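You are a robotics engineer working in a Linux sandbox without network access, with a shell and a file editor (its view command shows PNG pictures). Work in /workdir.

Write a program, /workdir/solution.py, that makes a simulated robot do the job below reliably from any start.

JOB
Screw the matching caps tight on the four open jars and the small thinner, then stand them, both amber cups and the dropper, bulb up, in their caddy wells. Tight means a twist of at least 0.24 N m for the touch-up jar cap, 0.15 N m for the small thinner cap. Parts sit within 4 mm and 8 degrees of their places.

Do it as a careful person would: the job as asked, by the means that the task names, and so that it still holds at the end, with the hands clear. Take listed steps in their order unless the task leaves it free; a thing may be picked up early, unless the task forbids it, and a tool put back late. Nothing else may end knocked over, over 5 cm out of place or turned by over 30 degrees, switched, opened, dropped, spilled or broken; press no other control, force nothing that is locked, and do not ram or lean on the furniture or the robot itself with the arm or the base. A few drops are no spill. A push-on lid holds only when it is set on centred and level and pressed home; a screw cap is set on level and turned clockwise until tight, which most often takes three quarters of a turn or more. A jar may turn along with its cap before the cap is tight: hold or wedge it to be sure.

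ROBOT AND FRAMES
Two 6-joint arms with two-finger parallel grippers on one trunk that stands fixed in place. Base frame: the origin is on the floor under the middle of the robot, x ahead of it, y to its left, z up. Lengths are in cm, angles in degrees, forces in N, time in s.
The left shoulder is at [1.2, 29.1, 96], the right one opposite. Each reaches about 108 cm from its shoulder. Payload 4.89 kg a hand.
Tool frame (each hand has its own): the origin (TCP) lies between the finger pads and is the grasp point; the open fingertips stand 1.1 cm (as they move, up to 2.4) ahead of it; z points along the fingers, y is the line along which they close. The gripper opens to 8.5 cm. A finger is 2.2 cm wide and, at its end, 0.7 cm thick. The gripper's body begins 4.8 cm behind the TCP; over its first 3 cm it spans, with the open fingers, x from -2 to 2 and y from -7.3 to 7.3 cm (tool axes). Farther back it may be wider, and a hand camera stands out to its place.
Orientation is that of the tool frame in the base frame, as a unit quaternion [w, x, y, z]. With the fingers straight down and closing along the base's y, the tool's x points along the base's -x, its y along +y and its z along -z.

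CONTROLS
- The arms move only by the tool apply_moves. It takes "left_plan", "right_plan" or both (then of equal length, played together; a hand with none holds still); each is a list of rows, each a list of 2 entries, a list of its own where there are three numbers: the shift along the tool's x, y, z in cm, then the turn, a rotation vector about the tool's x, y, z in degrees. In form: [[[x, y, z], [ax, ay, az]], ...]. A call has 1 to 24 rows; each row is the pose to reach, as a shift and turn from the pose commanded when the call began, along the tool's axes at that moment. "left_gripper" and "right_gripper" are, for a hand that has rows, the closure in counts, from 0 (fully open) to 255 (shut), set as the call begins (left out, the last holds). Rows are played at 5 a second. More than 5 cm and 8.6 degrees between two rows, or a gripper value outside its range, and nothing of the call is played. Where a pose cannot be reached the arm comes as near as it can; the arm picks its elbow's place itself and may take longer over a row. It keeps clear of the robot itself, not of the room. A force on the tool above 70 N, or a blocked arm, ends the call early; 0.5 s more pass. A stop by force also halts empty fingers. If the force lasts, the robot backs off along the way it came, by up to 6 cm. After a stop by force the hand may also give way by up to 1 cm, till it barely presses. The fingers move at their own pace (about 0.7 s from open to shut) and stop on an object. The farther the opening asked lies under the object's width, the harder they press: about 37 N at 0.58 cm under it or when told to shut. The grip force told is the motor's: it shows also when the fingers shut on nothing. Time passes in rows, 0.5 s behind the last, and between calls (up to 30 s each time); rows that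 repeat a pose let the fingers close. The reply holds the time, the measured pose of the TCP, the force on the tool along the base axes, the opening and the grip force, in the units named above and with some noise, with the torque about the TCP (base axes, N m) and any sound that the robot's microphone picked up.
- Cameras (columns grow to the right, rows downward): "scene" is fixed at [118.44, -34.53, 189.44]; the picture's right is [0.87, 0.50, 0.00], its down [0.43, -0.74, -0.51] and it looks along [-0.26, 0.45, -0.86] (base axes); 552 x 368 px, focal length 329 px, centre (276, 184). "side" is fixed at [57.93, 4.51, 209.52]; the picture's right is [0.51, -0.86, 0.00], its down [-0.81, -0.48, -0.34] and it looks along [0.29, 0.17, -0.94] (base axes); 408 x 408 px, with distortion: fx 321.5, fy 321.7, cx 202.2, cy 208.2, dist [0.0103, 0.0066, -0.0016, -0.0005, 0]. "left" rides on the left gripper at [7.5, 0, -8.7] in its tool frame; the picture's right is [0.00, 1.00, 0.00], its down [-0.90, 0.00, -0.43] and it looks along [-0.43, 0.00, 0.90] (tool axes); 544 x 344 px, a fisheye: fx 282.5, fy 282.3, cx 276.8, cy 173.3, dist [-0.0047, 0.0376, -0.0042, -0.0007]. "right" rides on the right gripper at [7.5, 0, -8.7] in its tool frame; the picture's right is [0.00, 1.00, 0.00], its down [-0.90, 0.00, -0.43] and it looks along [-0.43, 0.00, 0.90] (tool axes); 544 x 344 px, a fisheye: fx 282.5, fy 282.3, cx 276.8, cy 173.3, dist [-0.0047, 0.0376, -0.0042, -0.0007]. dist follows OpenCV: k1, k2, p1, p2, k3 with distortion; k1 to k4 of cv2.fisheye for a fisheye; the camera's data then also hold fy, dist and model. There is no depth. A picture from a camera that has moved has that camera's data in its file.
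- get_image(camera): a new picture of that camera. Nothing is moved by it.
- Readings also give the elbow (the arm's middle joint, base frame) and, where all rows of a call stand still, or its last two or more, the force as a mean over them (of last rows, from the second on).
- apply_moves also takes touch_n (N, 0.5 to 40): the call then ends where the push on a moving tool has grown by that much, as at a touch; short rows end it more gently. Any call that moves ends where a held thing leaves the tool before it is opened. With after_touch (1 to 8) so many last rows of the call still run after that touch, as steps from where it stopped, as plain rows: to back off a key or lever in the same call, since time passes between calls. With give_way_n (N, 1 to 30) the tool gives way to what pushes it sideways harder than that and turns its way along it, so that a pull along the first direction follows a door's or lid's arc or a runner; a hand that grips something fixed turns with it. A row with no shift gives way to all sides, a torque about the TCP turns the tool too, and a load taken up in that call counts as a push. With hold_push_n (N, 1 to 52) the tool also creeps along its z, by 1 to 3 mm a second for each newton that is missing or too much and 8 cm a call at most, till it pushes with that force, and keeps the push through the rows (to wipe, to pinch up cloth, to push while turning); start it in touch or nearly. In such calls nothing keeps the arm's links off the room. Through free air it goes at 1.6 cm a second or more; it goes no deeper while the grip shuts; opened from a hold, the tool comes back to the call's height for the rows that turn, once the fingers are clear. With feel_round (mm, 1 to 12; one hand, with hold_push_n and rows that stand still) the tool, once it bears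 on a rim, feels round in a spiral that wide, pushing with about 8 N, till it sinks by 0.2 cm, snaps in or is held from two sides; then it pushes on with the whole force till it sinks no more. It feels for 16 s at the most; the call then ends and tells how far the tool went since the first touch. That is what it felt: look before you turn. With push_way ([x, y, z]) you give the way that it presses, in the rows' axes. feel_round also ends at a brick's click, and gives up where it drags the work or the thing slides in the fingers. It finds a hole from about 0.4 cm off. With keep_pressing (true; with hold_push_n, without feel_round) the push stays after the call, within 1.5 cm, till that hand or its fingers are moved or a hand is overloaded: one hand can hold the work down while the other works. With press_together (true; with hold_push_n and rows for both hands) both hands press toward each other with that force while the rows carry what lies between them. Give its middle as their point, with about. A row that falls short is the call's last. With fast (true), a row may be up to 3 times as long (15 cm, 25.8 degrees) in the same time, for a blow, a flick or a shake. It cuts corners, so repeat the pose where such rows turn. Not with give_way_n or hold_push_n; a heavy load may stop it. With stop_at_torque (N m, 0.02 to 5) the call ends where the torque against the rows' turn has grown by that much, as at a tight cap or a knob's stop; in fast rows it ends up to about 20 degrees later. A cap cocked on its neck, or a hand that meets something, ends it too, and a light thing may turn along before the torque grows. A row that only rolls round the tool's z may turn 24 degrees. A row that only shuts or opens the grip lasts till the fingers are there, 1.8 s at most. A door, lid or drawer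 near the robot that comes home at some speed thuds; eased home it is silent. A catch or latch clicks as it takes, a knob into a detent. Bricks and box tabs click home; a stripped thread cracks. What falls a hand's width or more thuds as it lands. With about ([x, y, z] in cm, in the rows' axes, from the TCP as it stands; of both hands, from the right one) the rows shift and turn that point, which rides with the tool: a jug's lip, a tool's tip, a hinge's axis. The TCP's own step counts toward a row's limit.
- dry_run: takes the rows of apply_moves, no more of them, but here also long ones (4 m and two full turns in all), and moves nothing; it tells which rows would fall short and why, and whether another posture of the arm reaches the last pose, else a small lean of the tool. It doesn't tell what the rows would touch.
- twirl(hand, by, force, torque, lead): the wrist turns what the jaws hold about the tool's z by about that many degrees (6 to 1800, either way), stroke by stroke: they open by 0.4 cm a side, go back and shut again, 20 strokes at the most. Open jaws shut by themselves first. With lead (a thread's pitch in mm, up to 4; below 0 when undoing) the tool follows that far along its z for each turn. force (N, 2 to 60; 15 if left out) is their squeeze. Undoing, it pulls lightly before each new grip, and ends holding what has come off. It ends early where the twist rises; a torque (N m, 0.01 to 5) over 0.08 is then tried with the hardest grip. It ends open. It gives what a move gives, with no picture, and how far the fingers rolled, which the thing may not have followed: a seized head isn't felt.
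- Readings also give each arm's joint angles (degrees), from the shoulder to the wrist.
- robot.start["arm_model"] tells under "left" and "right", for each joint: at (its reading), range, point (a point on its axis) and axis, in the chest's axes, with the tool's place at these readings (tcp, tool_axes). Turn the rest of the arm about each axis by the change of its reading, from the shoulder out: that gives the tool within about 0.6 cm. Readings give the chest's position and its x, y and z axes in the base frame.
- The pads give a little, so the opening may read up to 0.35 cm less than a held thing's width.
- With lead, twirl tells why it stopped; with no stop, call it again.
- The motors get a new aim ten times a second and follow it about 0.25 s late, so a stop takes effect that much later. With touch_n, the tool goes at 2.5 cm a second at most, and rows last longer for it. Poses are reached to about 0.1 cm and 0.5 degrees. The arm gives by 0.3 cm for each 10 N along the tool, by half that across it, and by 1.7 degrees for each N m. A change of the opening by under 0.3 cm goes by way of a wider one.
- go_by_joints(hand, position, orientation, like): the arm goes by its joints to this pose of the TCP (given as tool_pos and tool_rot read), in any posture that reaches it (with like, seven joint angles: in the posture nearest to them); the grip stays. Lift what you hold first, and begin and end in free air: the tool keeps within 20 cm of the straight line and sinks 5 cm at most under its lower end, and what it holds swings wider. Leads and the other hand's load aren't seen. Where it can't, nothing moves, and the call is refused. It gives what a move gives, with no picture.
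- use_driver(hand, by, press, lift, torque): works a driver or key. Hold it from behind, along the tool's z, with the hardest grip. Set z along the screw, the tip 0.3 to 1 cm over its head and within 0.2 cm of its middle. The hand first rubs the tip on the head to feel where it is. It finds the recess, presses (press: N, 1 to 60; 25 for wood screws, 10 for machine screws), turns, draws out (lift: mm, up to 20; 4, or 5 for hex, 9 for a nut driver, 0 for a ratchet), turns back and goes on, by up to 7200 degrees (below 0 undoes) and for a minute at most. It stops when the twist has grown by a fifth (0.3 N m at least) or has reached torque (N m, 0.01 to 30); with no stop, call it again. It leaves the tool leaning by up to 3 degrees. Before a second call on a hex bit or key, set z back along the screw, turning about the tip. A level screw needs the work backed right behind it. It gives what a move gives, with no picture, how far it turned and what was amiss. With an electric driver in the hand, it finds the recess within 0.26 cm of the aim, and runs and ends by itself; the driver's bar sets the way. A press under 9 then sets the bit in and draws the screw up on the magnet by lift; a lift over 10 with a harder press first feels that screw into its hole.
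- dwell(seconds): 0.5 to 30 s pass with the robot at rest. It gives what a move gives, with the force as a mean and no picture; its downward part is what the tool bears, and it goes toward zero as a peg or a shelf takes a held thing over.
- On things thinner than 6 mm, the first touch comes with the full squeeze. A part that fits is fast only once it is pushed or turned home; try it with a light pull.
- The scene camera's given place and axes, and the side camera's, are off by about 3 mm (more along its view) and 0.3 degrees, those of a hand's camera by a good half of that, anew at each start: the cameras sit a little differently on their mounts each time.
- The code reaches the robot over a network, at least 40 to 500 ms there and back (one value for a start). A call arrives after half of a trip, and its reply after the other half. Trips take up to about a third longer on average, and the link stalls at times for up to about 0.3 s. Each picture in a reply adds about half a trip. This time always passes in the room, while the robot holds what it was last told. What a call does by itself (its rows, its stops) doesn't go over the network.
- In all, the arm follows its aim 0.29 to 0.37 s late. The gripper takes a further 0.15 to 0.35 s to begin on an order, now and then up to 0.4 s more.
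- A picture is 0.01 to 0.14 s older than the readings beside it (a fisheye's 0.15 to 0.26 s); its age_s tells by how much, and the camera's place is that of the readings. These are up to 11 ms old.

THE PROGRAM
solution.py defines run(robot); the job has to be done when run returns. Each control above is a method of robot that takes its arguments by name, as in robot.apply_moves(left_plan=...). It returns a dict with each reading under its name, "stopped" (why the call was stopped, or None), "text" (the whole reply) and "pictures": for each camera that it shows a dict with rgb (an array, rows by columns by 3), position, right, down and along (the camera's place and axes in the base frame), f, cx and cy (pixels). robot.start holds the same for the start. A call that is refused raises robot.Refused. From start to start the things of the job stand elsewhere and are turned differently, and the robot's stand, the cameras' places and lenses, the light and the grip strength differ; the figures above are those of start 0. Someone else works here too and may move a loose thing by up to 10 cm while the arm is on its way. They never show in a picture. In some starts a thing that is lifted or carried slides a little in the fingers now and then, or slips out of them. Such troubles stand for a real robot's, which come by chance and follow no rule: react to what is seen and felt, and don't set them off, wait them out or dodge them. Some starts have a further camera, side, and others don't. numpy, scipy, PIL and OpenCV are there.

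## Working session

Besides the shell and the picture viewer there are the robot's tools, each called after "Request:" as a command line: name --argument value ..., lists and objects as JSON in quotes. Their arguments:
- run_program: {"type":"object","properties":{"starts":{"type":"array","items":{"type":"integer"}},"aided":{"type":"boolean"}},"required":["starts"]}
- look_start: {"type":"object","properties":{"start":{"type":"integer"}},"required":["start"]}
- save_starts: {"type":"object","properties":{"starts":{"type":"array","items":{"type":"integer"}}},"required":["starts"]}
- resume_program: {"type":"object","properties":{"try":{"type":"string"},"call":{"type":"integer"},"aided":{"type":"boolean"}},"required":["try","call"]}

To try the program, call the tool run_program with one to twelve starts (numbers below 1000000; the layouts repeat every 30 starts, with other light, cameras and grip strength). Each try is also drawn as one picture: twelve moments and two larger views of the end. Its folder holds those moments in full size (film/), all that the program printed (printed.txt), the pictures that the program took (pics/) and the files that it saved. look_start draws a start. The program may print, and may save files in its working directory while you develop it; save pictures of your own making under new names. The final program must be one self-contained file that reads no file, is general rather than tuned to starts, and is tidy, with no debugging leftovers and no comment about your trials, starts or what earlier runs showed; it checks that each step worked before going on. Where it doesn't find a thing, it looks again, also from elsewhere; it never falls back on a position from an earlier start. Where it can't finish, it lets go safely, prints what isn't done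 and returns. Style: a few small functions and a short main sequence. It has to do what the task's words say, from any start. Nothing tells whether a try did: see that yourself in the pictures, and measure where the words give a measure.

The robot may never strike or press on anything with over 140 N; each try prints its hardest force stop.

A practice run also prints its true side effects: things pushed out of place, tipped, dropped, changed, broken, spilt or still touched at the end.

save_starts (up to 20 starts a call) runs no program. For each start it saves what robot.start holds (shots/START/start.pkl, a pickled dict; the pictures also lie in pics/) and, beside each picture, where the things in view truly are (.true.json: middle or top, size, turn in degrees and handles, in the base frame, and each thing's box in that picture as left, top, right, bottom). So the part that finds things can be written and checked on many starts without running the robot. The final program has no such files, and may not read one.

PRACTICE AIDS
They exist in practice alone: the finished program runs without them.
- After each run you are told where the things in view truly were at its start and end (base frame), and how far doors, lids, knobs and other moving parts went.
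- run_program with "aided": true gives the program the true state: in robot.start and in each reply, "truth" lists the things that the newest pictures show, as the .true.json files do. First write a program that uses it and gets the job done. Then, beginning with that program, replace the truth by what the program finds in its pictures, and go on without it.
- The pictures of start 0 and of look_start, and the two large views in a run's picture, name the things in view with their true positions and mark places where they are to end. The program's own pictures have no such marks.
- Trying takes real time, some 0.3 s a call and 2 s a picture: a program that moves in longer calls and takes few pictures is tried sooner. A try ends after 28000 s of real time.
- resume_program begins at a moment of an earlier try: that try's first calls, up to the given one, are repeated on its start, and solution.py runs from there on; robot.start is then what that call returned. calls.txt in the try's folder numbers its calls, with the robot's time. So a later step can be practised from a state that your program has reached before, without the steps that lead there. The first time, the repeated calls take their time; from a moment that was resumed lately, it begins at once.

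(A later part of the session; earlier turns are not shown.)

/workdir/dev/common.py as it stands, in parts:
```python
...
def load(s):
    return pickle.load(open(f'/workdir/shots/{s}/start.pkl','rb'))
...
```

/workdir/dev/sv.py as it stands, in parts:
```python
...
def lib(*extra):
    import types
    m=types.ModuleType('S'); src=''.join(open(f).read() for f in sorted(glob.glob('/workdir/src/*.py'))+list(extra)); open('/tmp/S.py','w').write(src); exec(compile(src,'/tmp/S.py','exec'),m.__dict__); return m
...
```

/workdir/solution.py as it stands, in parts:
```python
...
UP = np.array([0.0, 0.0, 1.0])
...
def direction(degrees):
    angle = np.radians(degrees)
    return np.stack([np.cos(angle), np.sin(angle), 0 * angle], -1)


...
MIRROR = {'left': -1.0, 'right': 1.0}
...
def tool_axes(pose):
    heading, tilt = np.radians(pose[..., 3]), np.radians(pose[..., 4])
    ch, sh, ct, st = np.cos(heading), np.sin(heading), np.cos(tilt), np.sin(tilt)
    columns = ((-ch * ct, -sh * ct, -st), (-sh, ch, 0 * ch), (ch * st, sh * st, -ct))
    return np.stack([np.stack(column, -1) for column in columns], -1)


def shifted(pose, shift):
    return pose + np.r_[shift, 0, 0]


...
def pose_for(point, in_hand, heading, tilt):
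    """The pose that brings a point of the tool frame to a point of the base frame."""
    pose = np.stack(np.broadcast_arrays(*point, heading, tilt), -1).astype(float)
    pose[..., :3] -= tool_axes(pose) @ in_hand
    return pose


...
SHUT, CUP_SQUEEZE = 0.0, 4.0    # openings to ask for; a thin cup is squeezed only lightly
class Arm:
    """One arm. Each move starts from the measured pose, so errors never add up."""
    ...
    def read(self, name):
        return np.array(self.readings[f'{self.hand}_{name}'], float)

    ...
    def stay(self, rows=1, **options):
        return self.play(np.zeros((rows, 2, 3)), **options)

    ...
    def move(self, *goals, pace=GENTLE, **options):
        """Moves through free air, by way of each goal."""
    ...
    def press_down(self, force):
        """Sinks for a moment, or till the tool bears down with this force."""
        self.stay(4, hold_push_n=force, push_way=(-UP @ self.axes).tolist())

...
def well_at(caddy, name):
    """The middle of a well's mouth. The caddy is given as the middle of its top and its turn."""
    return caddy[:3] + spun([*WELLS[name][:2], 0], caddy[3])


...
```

```bash
cd /workdir; grep -E " 80[357]\.[0-9] s" runs/013_start6/calls.txt; grep -E " (889|891)\.[0-9] s" runs/013_start10/calls.txt; for s in 6 10; do grep ">> home_in ('dropper" runs/013_start$s/log.txt; done
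cat > dev/exp_drop.py <<'E'


np.set_printoptions(suppress=True, linewidth=250, precision=2)
def run(robot):
    rd=dict(robot.start); arm=[a for a in (Arm(robot,h,rd) for h in MIRROR) if a.read('grasp_force')>5][0]
    rng=np.random.default_rng(1)
    def tr(n):
        return [t for t in rd['truth'] if n in t['name']][0]
    def well():
        c=tr('caddy'); return well_at(np.r_[c['centre'][:2],76.4,c['yaw']+90],'dropper')
    arm.stay(); P0=arm.pose; c0=np.array(tr('dropper')['centre']); h=direction(P0[3]); W=np.r_[c0[:2],76.4]; W[:2]=WXY; cad0=np.array(tr('caddy')['centre'])
    def pivot(deg,point,shift):
        p=arm.pose; return pose_for(point+shift,(point-p[:3])@tool_axes(p),p[3],p[4]+deg)
    res={}
    for k in range(N):
        v=VAR[k%len(VAR)]; lift,deg,sh=v
        w=W+(np.array(tr('caddy')['centre'])-cad0)*[1,1,0]
        if lift is not None:
            # a positive tilt change swings the bulb toward -heading
            arm.move(pivot(deg,w-1.85*UP,-np.sign(deg)*sh*h+lift*UP))
        held=tr('dropper')['tilt']; F=arm.read('contact_force')
        arm.stay(4,opening=1.6); arm.stay(8,opening=2.7)
        w=W+(np.array(tr('caddy')['centre'])-cad0)*[1,1,0]
        t=tr('dropper'); off=np.array(t['centre'])-w; off[2]=0
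        res.setdefault(v,[]).append(f"{held}>{t['tilt']}({off@h:+.2f},{off@direction(P0[3]+90):+.2f})")
        u=off/max(np.linalg.norm(off),1e-3); bulb=off+3.9*np.sin(np.radians(t['tilt']))*u
        arm.move(shifted(P0,(w-np.r_[c0[:2],76.4])+(bulb@h)*h+0.1*UP)); arm.stay(opening=SHUT); arm.move(shifted(arm.pose,2.4*UP))
        for i in range(3):
            t=tr('dropper')
            if t['tilt']<1: break
            s=np.sign(bulb@h) if i==0 else s*(1 if t['tilt']<last else -1)
            last=t['tilt']; arm.move(pivot(s*t['tilt'],np.array(t['centre']),0*UP))
        for i in range(6):
            arm.move(shifted(arm.pose,(w-tr('dropper')['centre'])*[1,1,0]+np.r_[rng.normal(0,.05,2),0]+(82.1-tr('dropper')['centre'][2])*UP))
            for j in range(6):
                arm.press_down(4)
                if arm.read('contact_force')[2]>2: break
            if tr('dropper')['centre'][2]<80.1: break
        else: print('lost'); break
    for v,r in res.items(): print(v,' '.join(r))
    print(tr('caddy'),cad0)
E
cat > dev/mkexp.sh <<'E'
#!/bin/bash
# mkexp.sh file 'extra python'
cd /workdir; cat src/*.py $1 > solution.py; echo "$2" >> solution.py; python3 -m py_compile solution.py; rm -rf __pycache__
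E
chmod +x dev/mkexp.sh; python3 - <<'E'
import sys; sys.path.insert(0,'/workdir/dev')
from sv import *
S=lib()
for s in (6,10):
    sh=pickle.load(open(sorted(glob.glob(f'/workdir/runs/013_start{s}/shot*'))[-1],'rb')); print(s,S.well_at(sh['caddy'],'dropper'))
E
dev/mkexp.sh dev/exp_drop.py 'WXY=(86.57,4.45); N=32; VAR=[(0.15,2.5,0.15),(0.15,0.01,0.0),(0.15,-2.5,0.15),(0.15,2,0.3)]'
```

```text
420 803.6 s apply_moves
421 805.2 s apply_moves
422 807.1 s apply_moves
427 889.6 s apply_moves
428 891.2 s apply_moves
>> home_in ('dropper', 'left tilt 52 head -16 cost 2.5', array([86.62,  4.52, 76.59]), array([ 6.67, -0.  ,  7.89]))
>> home_in ('dropper', 'right tilt 43 head 17 cost 1.4', array([83.22, -4.12, 76.48]), array([5.6 , 0.  , 8.84]))
6 [86.59  4.49 76.59]
10 [83.26 -4.2  76.48]
```

```bash
cd /workdir; ls; wc -l src/*; cat src/10_head.py src/20_kin.py src/30_arm.py
```

```text
dev
pics
runs
shots
solution.py
src
start0
  116 src/10_head.py
  121 src/20_kin.py
  132 src/30_arm.py
  290 src/40_vision.py
  118 src/50_plan.py
  116 src/60_look.py
  208 src/70_skills.py
   61 src/80_main.py
 1162 total
"""Caps four touch-up jars and a thinner bottle, then stands them, two cups and a dropper in a caddy.

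Units are cm, degrees and N, in the base frame. A pose is (x, y, z, heading, tilt) of a TCP: at tilt 0
the fingers point straight down, and a positive tilt swings them toward the heading.
"""
from collections import namedtuple

import cv2
import numpy as np
from scipy.optimize import least_squares, linear_sum_assignment
from scipy.spatial import Delaunay, cKDTree
from scipy.spatial.transform import Rotation

# ---------------------------------------------------------------- the things of the job

# Arcs are the circles that show on a standing thing: (radius, height, which half shows). A thing's tint
# is its colour as a share of the table's, taken at tint_height; usual_score is how well its arcs tend to show.
WHOLE, NEAR, FAR = 0, -1, 1
Shape = namedtuple('Shape', 'radius height top_width tint_height usual_score arcs')
JAR = Shape(1.7, 4.9, 2.7, 2.0, 0.27, ((1.68, 3.0, WHOLE), (1.66, 0.7, NEAR), (1.38, 4.9, FAR)))
JAR_CAP = Shape(1.7, 1.7, 3.35, 1.7, 0.34, ((1.63, 1.7, WHOLE), (1.65, 0.1, NEAR)))
CAPPED_JAR = Shape(1.7, 5.2, 3.35, 5.2, 0.28, ((1.63, 5.2, WHOLE), (1.66, 0.7, NEAR)))
BOTTLE = Shape(2.1, 9.6, 2.3, 5.0, 0.22, ((1.17, 9.65, WHOLE), (2.16, 0.5, NEAR), (2.16, 3.7, NEAR)))
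BOTTLE_CAP = Shape(1.5, 1.6, 3.0, 1.6, 0.3, ((1.48, 1.65, WHOLE), (1.48, 0.1, NEAR)))
CAPPED_BOTTLE = Shape(2.1, 9.9, 3.0, 9.9, 0.22, ((1.48, 9.9, WHOLE), (2.16, 0.5, NEAR), (2.16, 3.7, NEAR)))
CUP = Shape(2.2, 3.8, 4.3, 1.5, 0.38, ((2.19, 3.85, WHOLE), (1.56, 0.1, NEAR)))
DROPPER = Shape(1.2, 10.7, 1.3, 9.6, None, ())
LYING_DROPPER = Shape(0.7, 1.4, 1.3, 0.7, None, ())
BULB_TO_TIP, DROPPER_SLOPE = 9.2, 2.3

# For each paint, the tints of its open jar and of its cap.
PAINTS = {'blue': ((0.24, 0.27, 0.35), (0.23, 0.36, 0.75)), 'red': ((0.5, 0.23, 0.21), (0.82, 0.22, 0.18)),
          'silver': ((0.5, 0.53, 0.53), (0.52, 0.53, 0.55)), 'black': ((0.23, 0.23, 0.21), (0.2, 0.2, 0.2))}
MILKY, WHITE, AMBER, RUBBER = (0.85, 0.86, 0.84), (1.07, 1.08, 1.1), (0.8, 0.58, 0.35), (0.8, 0.3, 0.22)

# What a cap makes of a vessel, the twist that counts as tight and the one to aim for (N m),
# and how high over its foot the other hand holds the vessel meanwhile.
Closure = namedtuple('Closure', 'shape least_twist twist hold_height')
CLOSURES = {JAR: Closure(CAPPED_JAR, 0.24, 0.37, 1.6), BOTTLE: Closure(CAPPED_BOTTLE, 0.15, 0.24, 4.5)}

# Wells in the caddy's own frame: x, y and the radius of the mouth as it shows.
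WELLS = {'blue jar': (-2.43, -7.23, 2.25), 'red jar': (-2.43, -2.41, 2.25),
         'silver jar': (-2.43, 2.41, 2.25), 'black jar': (-2.43, 7.23, 2.25),
         'dropper': (2.78, -8.43, 0.45), 'first cup': (2.78, -4.22, 1.985),
         'second cup': (2.78, 1.19, 1.985), 'thinner': (2.78, 7.01, 2.25)}
CADDY_HALF, CADDY_HEIGHT, WELL_DEPTH = np.array([5.8, 10.2]), 2.4, 1.85

# How a cap goes onto its neck and the other things into their wells: how deep, with what push, and how far
# off the middle at most. On a miss the push acts at the lever's length toward the right place.
Fit = namedtuple('Fit', 'depth push slack lever')
FITS = {JAR_CAP: Fit(1.0, 8, 0.07, 1.3), BOTTLE_CAP: Fit(1.0, 8, 0.07, 1.15),
        CAPPED_JAR: Fit(WELL_DEPTH, 8, 0.13, -1.7), CAPPED_BOTTLE: Fit(WELL_DEPTH, 8, 0.13, -2.0),
        CUP: Fit(WELL_DEPTH, 4, 0.2, -1.6), DROPPER: Fit(WELL_DEPTH, 4, 0.2, 0.0)}

WORK_AREA = np.array([78.0, 5.0, 74.0 + CADDY_HEIGHT])
UP = np.array([0.0, 0.0, 1.0])


class Setback(Exception):
    """A step did not work; it may be tried again after a fresh look."""


class Thing:
    """A thing of the job and what is known of it."""

    def __init__(self, name, shape, tint, cap=None):
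        self.name, self.shape, self.tint = name, shape, tint
        self.cap, self.closure = cap, CLOSURES.get(shape)   # the cap is None once it is on
        self.place = None       # the middle of its foot; of the lying dropper, the spot under its bulb
        self.pointing = 0.0     # the bearing of the lying dropper's tip
        self.needs_tightening, self.stowed = cap is not None, False
        self.setbacks = 0

    @property
    def lying(self):
        return self.shape is DROPPER and not self.stowed

    def outline(self):
        """Points on its surface."""
        if self.lying:
            line = self.place + direction(self.pointing) * np.arange(-1.4, BULB_TO_TIP, 0.7)[:, None]
            return np.vstack([line + 1.2 * UP + side * direction(self.pointing + 90) for side in (-0.6, 0.6)])
        ring = self.place + self.shape.radius * direction(np.arange(0, 360, 30))
        return np.vstack([ring + height * UP for height in np.arange(self.shape.height, 0, -1.2)])


def things_of_the_job():
    """In the order in which they go into the caddy; the jars' row would bar the way to a dropper lying beside it."""
    cups = [Thing(name, CUP, AMBER) for name in ('first cup', 'second cup')]
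    jars = [Thing(f'{paint} jar', JAR, jar, Thing(f'{paint} cap', JAR_CAP, cap)) for paint, (jar, cap) in PAINTS.items()]
    thinner = Thing('thinner', BOTTLE, MILKY, Thing('thinner cap', BOTTLE_CAP, WHITE))
    return cups + [Thing('dropper', DROPPER, RUBBER)] + jars + [thinner]


def spun(points, degrees):
    return Rotation.from_euler('z', degrees, degrees=True).apply(np.reshape(points, (-1, 3))).reshape(np.shape(points))


def direction(degrees):
    angle = np.radians(degrees)
    return np.stack([np.cos(angle), np.sin(angle), 0 * angle], -1)


def bearing(vector):
    return np.degrees(np.arctan2(vector[1], vector[0]))


def wrapped(degrees, around):
    return around + (degrees - around + 180) % 360 - 180


def apart(a, b):
    """Horizontal distance."""
    return np.linalg.norm(np.asarray(a)[..., :2] - np.asarray(b)[..., :2], axis=-1)


# ---------------------------------------------------------------- geometry of the arms and hands

MIRROR = {'left': -1.0, 'right': 1.0}
ARM_BASE = np.array([6.0, -42.0, 96.0])
UPPER_ARM, FOREARM, WRIST_ASIDE, WRIST_LINK, TOOL_LENGTH = 42.5, 39.2, 13.4, 10.0, 24.2
LONGEST_SPAN, ROLL_LIMIT = 81.0, 168.0
HEADINGS = np.arange(-165, 166, 15)     # those that are tried, from the neutral one
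HAND_CAMERA = np.array([7.5, 0.0, -8.7])
GRIP_DEPTH = 1.2
RISE = 6.0 * UP     # how far a hand goes straight up from a thing, and straight down to it


def tool_axes(pose):
    heading, tilt = np.radians(pose[..., 3]), np.radians(pose[..., 4])
    ch, sh, ct, st = np.cos(heading), np.sin(heading), np.cos(tilt), np.sin(tilt)
    columns = ((-ch * ct, -sh * ct, -st), (-sh, ch, 0 * ch), (ch * st, sh * st, -ct))
    return np.stack([np.stack(column, -1) for column in columns], -1)


def shifted(pose, shift):
    return pose + np.r_[shift, 0, 0]


def raised(pose, height):
    return np.maximum(pose, [-np.inf, -np.inf, height, -np.inf, -np.inf])


def posture(hand, pose):
    """Span from shoulder to wrist, and the angles of the base, elbow and three wrist joints."""
    pose = pose * [1, MIRROR[hand], 1, MIRROR[hand], 1]
    wrist = pose[..., :3] - TOOL_LENGTH * tool_axes(pose)[..., 2] - ARM_BASE
    out = np.maximum(np.hypot(wrist[..., 0], wrist[..., 1]), WRIST_ASIDE + 0.1)
    base = np.arctan2(wrist[..., 1], wrist[..., 0]) - np.arcsin(WRIST_ASIDE / out)
    heading, tilt = np.radians(pose[..., 3]) - base, np.radians(pose[..., 4])
    aside = np.arcsin(np.sin(heading) * np.sin(tilt))
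    pitch = np.arctan2(np.cos(heading) * np.sin(tilt), np.cos(tilt))
    roll = np.arctan2(np.sin(heading) * np.cos(tilt), np.cos(heading))
    roll = roll + 2 * np.pi * np.round((heading - roll) / (2 * np.pi))
    ahead = np.sqrt(out ** 2 - WRIST_ASIDE ** 2) - WRIST_LINK * np.cos(pitch)
    high = wrist[..., 2] - WRIST_LINK * np.sin(pitch)
    span = np.hypot(ahead, high)
    elbow = np.arccos(np.clip((span ** 2 - UPPER_ARM ** 2 - FOREARM ** 2) / (2 * UPPER_ARM * FOREARM), -1, 1))
    lift = np.arctan2(ahead, high) - np.arctan2(FOREARM * np.sin(elbow), UPPER_ARM + FOREARM * np.cos(elbow))
    return (span, *np.degrees([base, elbow, lift + elbow + pitch, aside, roll]))


def reachable(hand, pose):
    span, _, elbow, bend, aside, roll = posture(hand, pose)
    return ((span <= LONGEST_SPAN) & (elbow < 145) & (bend > -20) & (bend < 255)
            & (np.abs(aside) < 70) & (np.abs(roll) <= ROLL_LIMIT + 1))


def neutral_heading(hand, point):
    """The heading at which the wrist's roll is in the middle of its range, fingers straight down."""
    return MIRROR[hand] * posture(hand, np.r_[point[:3], 0, 0])[1]


def drawn_in(hand, pose):
    """The pose, moved toward the arm's base by as much as it is too far out."""
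    inward = direction(bearing(ARM_BASE * [1, MIRROR[hand], 1] - pose[:3]))
    for _ in range(3):
        pose = shifted(pose, inward * max(0.0, posture(hand, pose)[0] - LONGEST_SPAN + 0.05))
    return pose


def way_between(start, goal, step, turn):
    """Poses after start up to goal. The wrist moves in a straight line, which keeps them within reach."""
    ends = np.array([start, goal])
    wrists = ends[:, :2] - TOOL_LENGTH * tool_axes(ends)[:, :2, 2]
    change = goal - start
    swing = np.radians(abs(change[3])) * TOOL_LENGTH * np.abs(np.sin(np.radians(ends[:, 4]))).max()
    length = max(np.linalg.norm(change[:3]), apart(*wrists) + swing)
    count = max(1, int(np.ceil(max(length / step, np.hypot(*change[3:]) / turn))))
    share = np.arange(1, count + 1)[:, None] / count
    poses = start + share * change
    poses[:, :2] = wrists[0] + share * (wrists[1] - wrists[0]) + TOOL_LENGTH * tool_axes(poses)[:, :2, 2]
    return poses


def fingertip(opening):
    """How far the fingertips stand ahead of the TCP."""
    return 2.45 - 5.7 + np.sqrt(5.7 ** 2 - (opening / 2 - 0.55) ** 2)


def foot_in_hand(shape, tilt):
    """Where, in the tool frame, the middle of a thing's foot lies when its top is gripped at this tilt."""
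    sin, cos, tip = np.sin(np.radians(tilt)), np.cos(np.radians(tilt)), fingertip(shape.top_width)
    pad, up = np.array([0.5 * sin / cos, 0, tip - 0.6]), np.array([-sin, 0, -cos])
    lowest_corner = np.array([1.1 * np.sign(tilt), 0, tip])
    return pad + up * (GRIP_DEPTH - (pad - lowest_corner) @ up - shape.height)


def pose_for(point, in_hand, heading, tilt):
    """The pose that brings a point of the tool frame to a point of the base frame."""
    pose = np.stack(np.broadcast_arrays(*point, heading, tilt), -1).astype(float)
    pose[..., :3] -= tool_axes(pose) @ in_hand
    return pose


def opening_for(shape):
    return shape.top_width + 1.4


def hand_boxes(opening):
    """The hand as boxes in the tool frame: (least x, most x, half width in y, least z, most z)."""
    tip, half = fingertip(opening), opening / 2
    return np.array([(-1.1, 1.1, half + 0.7, tip - 0.7, tip), (-1.1, 1.1, half + 1.3, tip - 3.8, tip - 0.7),
                     (-1.6, 1.6, half + 3.2, tip - 6.0, tip - 3.8), (-2.0, 2.0, 7.1, -9.0, tip - 6.0),
                     (-5.2, 3.8, 3.8, -24.0, -6.0), (3.0, 10.0, 3.0, -11.8, -8.1)])


def clearance(pose, opening, points):
    """The least distance from the hand to any of the points."""
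    points = points[apart(points, pose) < 20]
    x, y, z = ((points - pose[:3]) @ tool_axes(pose)).T[:, :, None]
    x0, x1, half, z0, z1 = hand_boxes(opening).T
    gaps = np.stack([np.maximum(x0 - x, x - x1), np.abs(y) - half, np.maximum(z0 - z, z - z1)])
    distance = np.linalg.norm(np.maximum(gaps, 0), axis=0) + np.minimum(gaps.max(0), 0)
    return distance.min(initial=10.0)


# ---------------------------------------------------------------- commanding the arms

# Length and turn of one row, and whether the rows are fast ones.
Pace = namedtuple('Pace', 'step turn fast')
BRISK, LADEN, GENTLE = Pace(8.0, 18.0, True), Pace(5.0, 18.0, True), Pace(2.5, 7.0, False)
SHUT, CUP_SQUEEZE = 0.0, 4.0    # openings to ask for; a thin cup is squeezed only lightly


class Arm:
    """One arm. Each move starts from the measured pose, so errors never add up."""

    def __init__(self, robot, hand, readings):
        self.robot, self.hand, self.readings = robot, hand, readings
        self.rest = np.array([46.0, -46.0 * MIRROR[hand], 102.0, 0.0, 0.0])
        self.mount = np.zeros(6)    # how the hand camera sits off its given place and axes
        self.load = None            # the thing in the fingers
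        self.foot = None            # the middle of its foot, in the tool frame
        self.origin = None          # the pose in which it was lifted

    def read(self, name):
        return np.array(self.readings[f'{self.hand}_{name}'], float)

    @property
    def axes(self):
        return Rotation.from_quat(np.roll(self.read('tool_rot'), -1)).as_matrix()

    @property
    def pose(self):
        axes, joints = self.axes, self.read('joint angles')
        heading = wrapped(bearing([axes[1, 1], -axes[0, 1]]), MIRROR[self.hand] * (joints[0] - joints[6]))
        return np.r_[self.read('tool_pos'), heading, bearing([-axes[2, 2], -axes[2, 0]])]

    @property
    def opening(self):
        return float(self.read('gripper_width'))

    @property
    def hang(self):
        """How far the fingers or their load may reach below the TCP."""
        return np.linalg.norm(self.foot) + 1 if self.load else 2.5

    @property
    def roll_left(self):
        """How far the wrist can still roll clockwise, fingers straight down."""
        return self.pose[3] - neutral_heading(self.hand, self.pose) - HEADINGS[0]

    def point(self, in_hand):
        return self.read('tool_pos') + self.axes @ in_hand

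    def holds(self, width):
        return self.read('grasp_force') > 2 and abs(self.opening - width) < 0.6

    def play(self, rows, opening=None, **options):
        """Plays rows and returns why they were stopped, if they were."""
        if opening is not None:
            options[f'{self.hand}_gripper'] = int(np.clip(round((8.52 - opening) * 30), 0, 255))
        try:
            reply = self.robot.apply_moves(**{f'{self.hand}_plan': np.asarray(rows, float).tolist()}, **options)
        except self.robot.Refused as refusal:
            raise Setback(f'a move was refused: {refusal}')
        self.readings.update(reply)
        if self.load and not self.holds(self.load.shape.top_width):
            lost, self.load = self.load, None
            raise Setback(f'the {lost.name} slipped out of the fingers')
        return reply['stopped']

    def stay(self, rows=1, **options):
        return self.play(np.zeros((rows, 2, 3)), **options)

    def roll(self, degrees, per_row=22.0, **options):
        """Turns about the tool's own z, clockwise seen from above."""
        count = int(np.ceil(abs(degrees) / per_row))
        rows = np.zeros((count, 2, 3))
        rows[:, 1, 2] = np.arange(1, count + 1) * degrees / count
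        return self.play(rows, **options)

    def follow(self, poses, **options):
        for first in range(0, len(poses), 24):
            part, axes = np.array(poses[first:first + 24]), self.axes
            give = self.read('contact_force') @ axes * [0.015, 0.015, 0.03]
            shifts = (part[:, :3] - self.read('tool_pos')) @ axes + give * (np.linalg.norm(give) > 0.05)
            turns = Rotation.from_matrix(axes.T @ tool_axes(part)).as_rotvec(degrees=True)
            stopped = self.play(np.stack([shifts, turns], 1), **options)
            if stopped:
                return stopped
        return None

    def move(self, *goals, pace=GENTLE, **options):
        """Moves through free air, by way of each goal."""
        poses = [self.pose]
        for goal in goals:
            poses += [*way_between(poses[-1], goal, pace.step, pace.turn)] + [goal] * pace.fast
        stopped = self.follow(poses[1:] + poses[-1:] * pace.fast, fast=pace.fast, **options)
        if stopped or np.linalg.norm(self.pose[:3] - goals[-1][:3]) > 1.5:
            raise Setback(f'the {self.hand} hand did not arrive: {stopped or "it fell short"}')

    def settle(self, goal, within):
        for _ in range(3):
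            if apart(self.pose, goal) > within or abs(self.pose[2] - goal[2]) > 0.25:
                self.move(goal)

    def lower(self, goal):
        """Comes down to the goal, ever more slowly. Returns how far above it something was touched; else 0."""
        for over, step in ((RISE, 2.0), (1.8 * UP, 1.0), (0 * UP, 0.3)):
            if self.follow(way_between(self.pose, shifted(goal, over), step, GENTLE.turn), touch_n=4):
                return self.pose[2] - goal[2]
        return 0.0

    def rise(self):
        self.move(drawn_in(self.hand, shifted(self.pose, RISE)))

    def press_down(self, force):
        """Sinks for a moment, or till the tool bears down with this force."""
        self.stay(4, hold_push_n=force, push_way=(-UP @ self.axes).tolist())

    def take(self, thing, foot):
        """Counts the thing, its foot now at this point, as the load and lifts it."""
        self.load, self.foot, self.origin = thing, (foot - self.pose[:3]) @ self.axes * [1, 0, 1], self.pose
        thing.place = None
        self.rise()

    def release(self):
        """Lets go; just barely at first, so that the thing comes to rest between the fingers."""
        thing, self.load = self.load, None
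        self.stay(4, opening=thing.shape.top_width + 0.3)
        self.stay(opening=opening_for(thing.shape))
        self.rise()

    def view(self):
        return View(self.robot.get_image(camera=self.hand)['pictures'][self.hand], self.mount)
```

```bash
cd /workdir; cat src/40_vision.py
```

```text
# ---------------------------------------------------------------- seeing

FINGER_ROW = 198    # below this row a hand camera's picture shows the fingers


class View:
    """A picture and the camera that took it."""

    def __init__(self, picture, mount=np.zeros(6)):
        self.picture, self.fisheye = picture, picture.get('model') == 'fisheye'
        self.rgb = cv2.GaussianBlur(picture['rgb'].astype(np.float32), (0, 0), 0.6)
        self.rgb = self.rgb[:FINGER_ROW] if self.fisheye else self.rgb
        pixels = self.rgb[::3, ::3].reshape(-1, 3)
        self.table_colour = pixels[np.argsort(pixels.min(1))[len(pixels) * 3 // 4:-len(pixels) // 20]].mean(0)
        self.set_mount(mount)

    def set_mount(self, mount):
        axes = np.array([self.picture[name] for name in ('right', 'down', 'along')], float).T
        self.eye = np.array(self.picture['position']) + axes @ mount[:3]
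        self.axes = axes @ Rotation.from_rotvec(mount[3:], degrees=True).as_matrix()

    def pixels(self, points):
        camera = self.picture
        x, y, z = np.moveaxis((points - self.eye) @ self.axes, -1, 0)
        if self.fisheye:
            off_axis = np.hypot(x, y) + 1e-9
            angle = np.arctan2(off_axis, z)
            gain = angle * np.polyval([*camera['dist'][::-1], 1], angle ** 2) / off_axis
        else:
            gain = 1 / np.maximum(z, 1e-3)
        return np.stack([camera['f'] * gain * x + camera['cx'],
                         camera.get('fy', camera['f']) * gain * y + camera['cy']], -1)

    def colours(self, points):
        """The colour seen toward each point; NaN where it is out of view."""
        at = self.pixels(points).astype(np.float32).reshape(-1, points.shape[-2], 2)
        return cv2.remap(self.rgb, at, None, cv2.INTER_LINEAR, borderValue=(np.nan,) * 3).reshape(points.shape)

    def tints(self, points):
        return self.colours(points) / self.table_colour

    def nearness(self, points):
        """How much this view of each point counts."""
        return (25 / np.linalg.norm(points - self.eye, axis=-1)) ** 3

    def onto_level(self, points, z):
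        """The points moved along their lines of sight to the height z."""
        return self.eye + (points - self.eye) * (z - self.eye[2]) / (points[..., 2:] - self.eye[2])


def grid(centre, half, step):
    ticks = np.arange(-round(half / step), round(half / step) + 1) * step
    x, y = np.meshgrid(centre[0] + ticks, centre[1] + ticks)
    return np.stack([x, y, np.full_like(x, centre[2])], -1)


def window(size, step):
    return (round(size / step) | 1,) * 2


class Edges:
    """The edges of a view, laid flat on a level square, as doubled-angle directions of even strength."""

    def __init__(self, view, centre, half, step, blur):
        points = grid(centre, half, step)
        self.eye, self.corner, self.step = view.eye, points[0, 0], step
        rgb = view.colours(points)
        gx, gy = (cv2.Sobel(rgb, -1, *order) / (8 * step) for order in ((1, 0), (0, 1)))
        seen = np.isfinite(gx + gy).all(-1)
        pixel = np.linalg.norm(points - view.eye, axis=-1) / view.picture['f']
        light = cv2.blur(np.nan_to_num(rgb.mean(-1), nan=100), window(1.5, step)) + 20
        gain = (pixel / light) ** 2 * seen
        xx, yy, xy = (np.nan_to_num((a * b).mean(-1)) * gain for a, b in ((gx, gx), (gy, gy), (gx, gy)))
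        strongest = cv2.dilate(xx + yy, np.ones(window(0.4, step))) + 0.03 ** 2
        field = np.dstack([(xx - yy) / strongest, 2 * xy / strongest, seen])
        self.field = cv2.GaussianBlur(field.astype(np.float32), (0, 0), blur / step)

    def match(self, places, arcs, spokes=24):
        """For a thing standing at each place: how well its arcs show, and what share of them is in view."""
        away = (places[..., :2] - self.eye[:2]).astype(np.float32)
        origin = ((self.eye - self.corner)[:2] / self.step).astype(np.float32)
        total = seen = weight = 0
        for angle in np.arange(spokes) * 2 * np.pi / spokes:
            way = np.array([np.cos(angle), np.sin(angle)], np.float32)
            along, doubled = away @ way, np.array([np.cos(2 * angle), np.sin(2 * angle), 0], np.float32)
            for radius, height, half in arcs:
                scale = float((self.eye[2] - self.corner[2]) / (self.eye[2] - places[0, 0, 2] - height) / self.step)
                found = cv2.remap(self.field, (away + radius * way) * scale + origin, None, cv2.INTER_LINEAR)
                shows = along * half >= 0
                total, seen, weight = total + shows * (found @ doubled), seen + shows * found[..., 2], weight + shows
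        return total / weight, seen / weight


def summit(score, places):
    """The middle of the highest peak of a score."""
    above = np.maximum(score - score.max() + 0.15 * abs(score.max()) + 1e-6, 0)
    patches = cv2.connectedComponents((above > 0).astype(np.uint8))[1]
    weight = above * (patches == patches.flat[score.argmax()])
    return (places * weight[..., None]).sum((0, 1)) / weight.sum()


def pinpoint(view, place, arcs, within):
    """Where near the place the arcs fit best, how well, and what share of them is in view."""
    heights = [height for _, height, _ in arcs]
    top = place + max(heights) * UP
    foot = view.onto_level(place + min(heights) * UP, top[2])
    edges = Edges(view, (top + foot) / 2, within + 2.8 + min(apart(top, foot) / 2, 10), 0.06, 0.05)
    places = grid(place, within, 0.04)
    score, seen = edges.match(places, arcs, 32)
    return summit(score, places), score.max(), seen.flat[score.argmax()]


# ---------------------------------------------------------------- finding the caddy

def well_at(caddy, name):
    """The middle of a well's mouth. The caddy is given as the middle of its top and its turn."""
    return caddy[:3] + spun([*WELLS[name][:2], 0], caddy[3])


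def detail(rgb, step):
    level = np.log(rgb + 25)
    level = 2.5 * level - 1.5 * level.mean(-1, keepdims=True)
    return level - cv2.GaussianBlur(level, (0, 0), 1.2 / step)


def caddy_drawing(step):
    rings = {'blue jar': (30, 55, 160), 'red jar': (175, 35, 30), 'silver jar': (120, 125, 130),
             'black jar': (30, 30, 30)}
    points = grid((0, 0, 0), CADDY_HALF[1] + 1, step)
    points = points[:, np.abs(points[0, :, 0]) < CADDY_HALF[0] + 1.1]
    rgb = np.full(points.shape, 185, np.float32)
    rgb[(np.abs(points[..., :2]) < CADDY_HALF).all(-1)] = 160, 140, 105
    for name, well in WELLS.items():
        rgb[apart(points, well) < well[2]] = rings.get(name, 0)
        rgb[apart(points, well) < well[2] - 0.45 * (name in rings)] = 45, 35, 28
    return detail(cv2.GaussianBlur(rgb, (0, 0), 0.7), step)


def spot_caddy(view, centre, half, step=0.4):
    """The best likeness to the caddy around the centre, and the caddy's rough pose there."""
    drawing, flat = caddy_drawing(step), grid((0, 0, 0), half + 11, step)
    best = -1.0, None
    for turn in range(-90, 90, 6):
        points = spun(flat, turn) + centre
        seen = detail(np.nan_to_num(view.colours(points), nan=150), step)
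        for flip in (1, -1):
            fit = cv2.matchTemplate(seen, drawing[::flip, ::flip], cv2.TM_CCOEFF_NORMED)
            _, likeness, _, (column, row) = cv2.minMaxLoc(fit)
            if likeness > best[0]:
                middle = points[row + len(drawing) // 2, column + drawing.shape[1] // 2]
                best = likeness, np.r_[middle, (turn + 270 - 90 * flip) % 360 - 180]
    return best


def sight_wells(view, caddy, names, within):
    """Where the mouths of these wells show, at the height of the caddy's top."""
    sightings = {}
    for name in names:
        middle, score, seen = pinpoint(view, well_at(caddy, name), ((WELLS[name][2], 0, WHOLE),), within)
        if seen > 0.85 and score > 0.35:
            sightings[name] = middle
    return sightings


def calibrate(views, rough, mounts, names):
    """Fits the caddy's pose and the hand cameras' mounts to views, {hand: views}, of the named wells.

    Also returns how many sightings agree with the fit."""
    start = np.concatenate([rough] + [mounts[hand] for hand in views])
    leeway = np.r_[1.0, 1.0, 0.5, 5.0, np.full(len(start) - 4, 0.27)]

    def misfits(unknowns, sightings):
        for seen_by_hand, mount in zip(views.values(), unknowns[4:].reshape(-1, 6)):
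            for view in seen_by_hand:
                view.set_mount(mount)
        off = [(view.pixels(well_at(unknowns[:4], name)) - pixel) / 0.4 for view, name, pixel in sightings]
        return np.concatenate([(unknowns - start) / leeway] + off)

    unknowns = start
    for within in (1.2, 0.4):
        sightings = [(view, name, view.pixels(middle)) for view in sum(views.values(), [])
                     for name, middle in sight_wells(view, unknowns[:4], names, within).items()]
        unknowns = least_squares(misfits, unknowns, loss='cauchy', args=(sightings,)).x
    agreeing = (np.abs(misfits(unknowns, sightings)[len(start):].reshape(-1, 2)).max(1, initial=0) < 4).sum()
    return unknowns[:4], dict(zip(views, unknowns[4:].reshape(-1, 6))), agreeing


def over_caddy(points, caddy, margin=0.0):
    return (np.abs(spun(points - caddy[:3], -caddy[3])[..., :2]) < CADDY_HALF + margin).all(-1)


# ---------------------------------------------------------------- finding the things

def overhead(views, points):
    """The tint at each point, blended over the views."""
    tints = np.array([view.tints(points) for view in views])
    weights = np.array([view.nearness(points) for view in views])[..., None] * np.isfinite(tints)
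    return (np.nan_to_num(tints) * weights).sum(0) / (weights.sum(0) + 1e-9)


def tint_misfit(views, thing, place):
    """How unlike the thing's tint is the one seen at this place: about 1 for the next most like paint.

    Only the better half of the near views counts, as others may be spoilt by glare or by something in between."""
    rim = direction(np.arange(0, 360, 15)) * min(1.1, 0.4 * thing.shape.top_width)
    disc = place + thing.shape.tint_height * UP + np.vstack([0.35 * rim, 0.7 * rim, rim])
    tints = np.median([view.tints(disc) for view in sorted(views, key=lambda view: -view.nearness(place))], 1)
    tints = tints[np.isfinite(tints).all(1)][:6]
    tints += (0.57 - tints) * np.maximum(0, 0.42 - 2 * tints.min(1))[:, None]   # paint seen bare lacks the glass's haze
    own = np.log(np.add(thing.tint, 0.05))
    off = np.log(tints + 0.05) - own
    misfits = (off.mean(1) / 0.6) ** 2 + (off.std(1) / (0.16 + 0.25 * own.std())) ** 2
    return np.sort(misfits)[:(len(tints) + 1) // 2].mean() if len(tints) else 9.0


def likeness(views, places, shapes):
    """For each shape, how well it shows at each place in all the views; about 1 where such a thing stands."""
    centre, half = places.mean((0, 1)), np.ptp(places[..., 0]) / 2
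    sums = dict.fromkeys(shapes, 0)
    for view in views:
        edges, nearness = Edges(view, centre + 3 * UP, half + 8, 0.14, 0.13), view.nearness(places)
        for shape in shapes:
            score, seen = edges.match(places, shape.arcs, 16)
            sums[shape] = sums[shape] + np.array([score, seen]) * nearness * seen ** 2
    return {shape: score / (seen + 0.15) / shape.usual_score for shape, (score, seen) in sums.items()}


def sight_standing(views, things, places, allowed):
    """Where each of the things stands, for those that show."""
    scores = likeness(views, places, {thing.shape for thing in things})
    best = np.max(list(scores.values()), 0) * allowed
    sites = places[(best > 0.55) & (best == cv2.dilate(best, np.ones(window(5.0, places[0, 1, 0] - places[0, 0, 0]))))]
    fits, spots = np.zeros((len(things), len(sites))), np.zeros((len(things), len(sites), 3))
    for column, site in enumerate(sites):
        near = apart(places, site) < 1.5
        for row, thing in enumerate(things):
            score = scores[thing.shape][near]
            spots[row, column] = places[near][score.argmax()]
            fits[row, column] = max(0, score.max() - 0.5 * tint_misfit(views, thing, spots[row, column]))
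    pairs = zip(*linear_sum_assignment(fits, maximize=True))
    return {things[row]: spots[row, column] for row, column in pairs if fits[row, column] > 0.5}


def confirm(view, thing, place, within=2.0):
    """The thing's exact place, if it shows near this one."""
    place, score, _ = pinpoint(view, place, thing.shape.arcs, within)
    return place if score > 0.55 * thing.shape.usual_score and tint_misfit([view], thing, place) < 1.2 else None


def shows_at(views, thing, place):
    """Whether the thing stands at this very place."""
    if thing.shape is DROPPER:      # its bulb has no edge to go by, and it may lean a little
        return min(tint_misfit(views, thing, spot) for spot in grid(place, 0.6, 0.3).reshape(-1, 3)) < 0.5
    places = grid(place, 0.8, 0.1)
    score = likeness(views, places, [thing.shape])[thing.shape]
    return score.max() > 0.5 and tint_misfit(views, thing, summit(score, places)) < 1.5


def tube_likeness(views, bulb, bearings):
    """How clearly a pale streak runs from the bulb toward each of the bearings."""
    along, across = direction(bearings)[:, None], direction(bearings + 90)[:, None]
    streak = bulb + 0.45 * UP + along * np.arange(2, 8, 0.2)[:, None]
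    left, middle, right = (overhead(views, streak + side * across) @ [-2, 1.5, 0.5] for side in (-0.75, 0, 0.75))
    return np.median(middle - np.maximum(left, right), 1)


def sight_dropper(views, centre, half, caddy):
    """The spot under the lying dropper's bulb and the bearing of its tip; None for both if it doesn't show."""
    places = grid(centre + 0.7 * UP, half, 0.12)
    red, green, blue = np.moveaxis(overhead(views, places), -1, 0)
    _, patches, stats, _ = cv2.connectedComponentsWithStats((red > 0.85 * (green + blue) + 0.05).astype(np.uint8))
    best = 0.05, (None, None)
    for patch in np.flatnonzero(np.abs(stats[:, cv2.CC_STAT_AREA] * 0.12 ** 2 - 3.3) < 1.8):
        points = places[patches == patch]
        bulb, (spread, axes) = points.mean(0) - 0.7 * UP, np.linalg.eigh(np.cov(points[:, :2].T))
        if 1.8 < spread[1] / spread[0] < 9 and not over_caddy(bulb, caddy):
            bearings = bearing(axes[:, 1]) + np.r_[-15:16, 165:196]
            streaks = tube_likeness(views, bulb, bearings)
            if streaks.max() > best[0]:
                best = streaks.max(), (bulb, bearings[streaks.argmax()])
    return best[1]


def sight_clutter(views, places):
    """The places that no view shows as bare table. Mere flecks of paint don't count."""
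    tints = np.nan_to_num([view.tints(places) for view in views])
    bare = ((tints.min(-1) > 0.55) & (np.ptp(tints, axis=-1) < 0.12)).any(0)
    _, patches, stats, _ = cv2.connectedComponentsWithStats((~bare).astype(np.uint8))
    area = stats[patches, cv2.CC_STAT_AREA] * (places[0, 1, 0] - places[0, 0, 0]) ** 2
    return ~bare & (area > 2.5)
```

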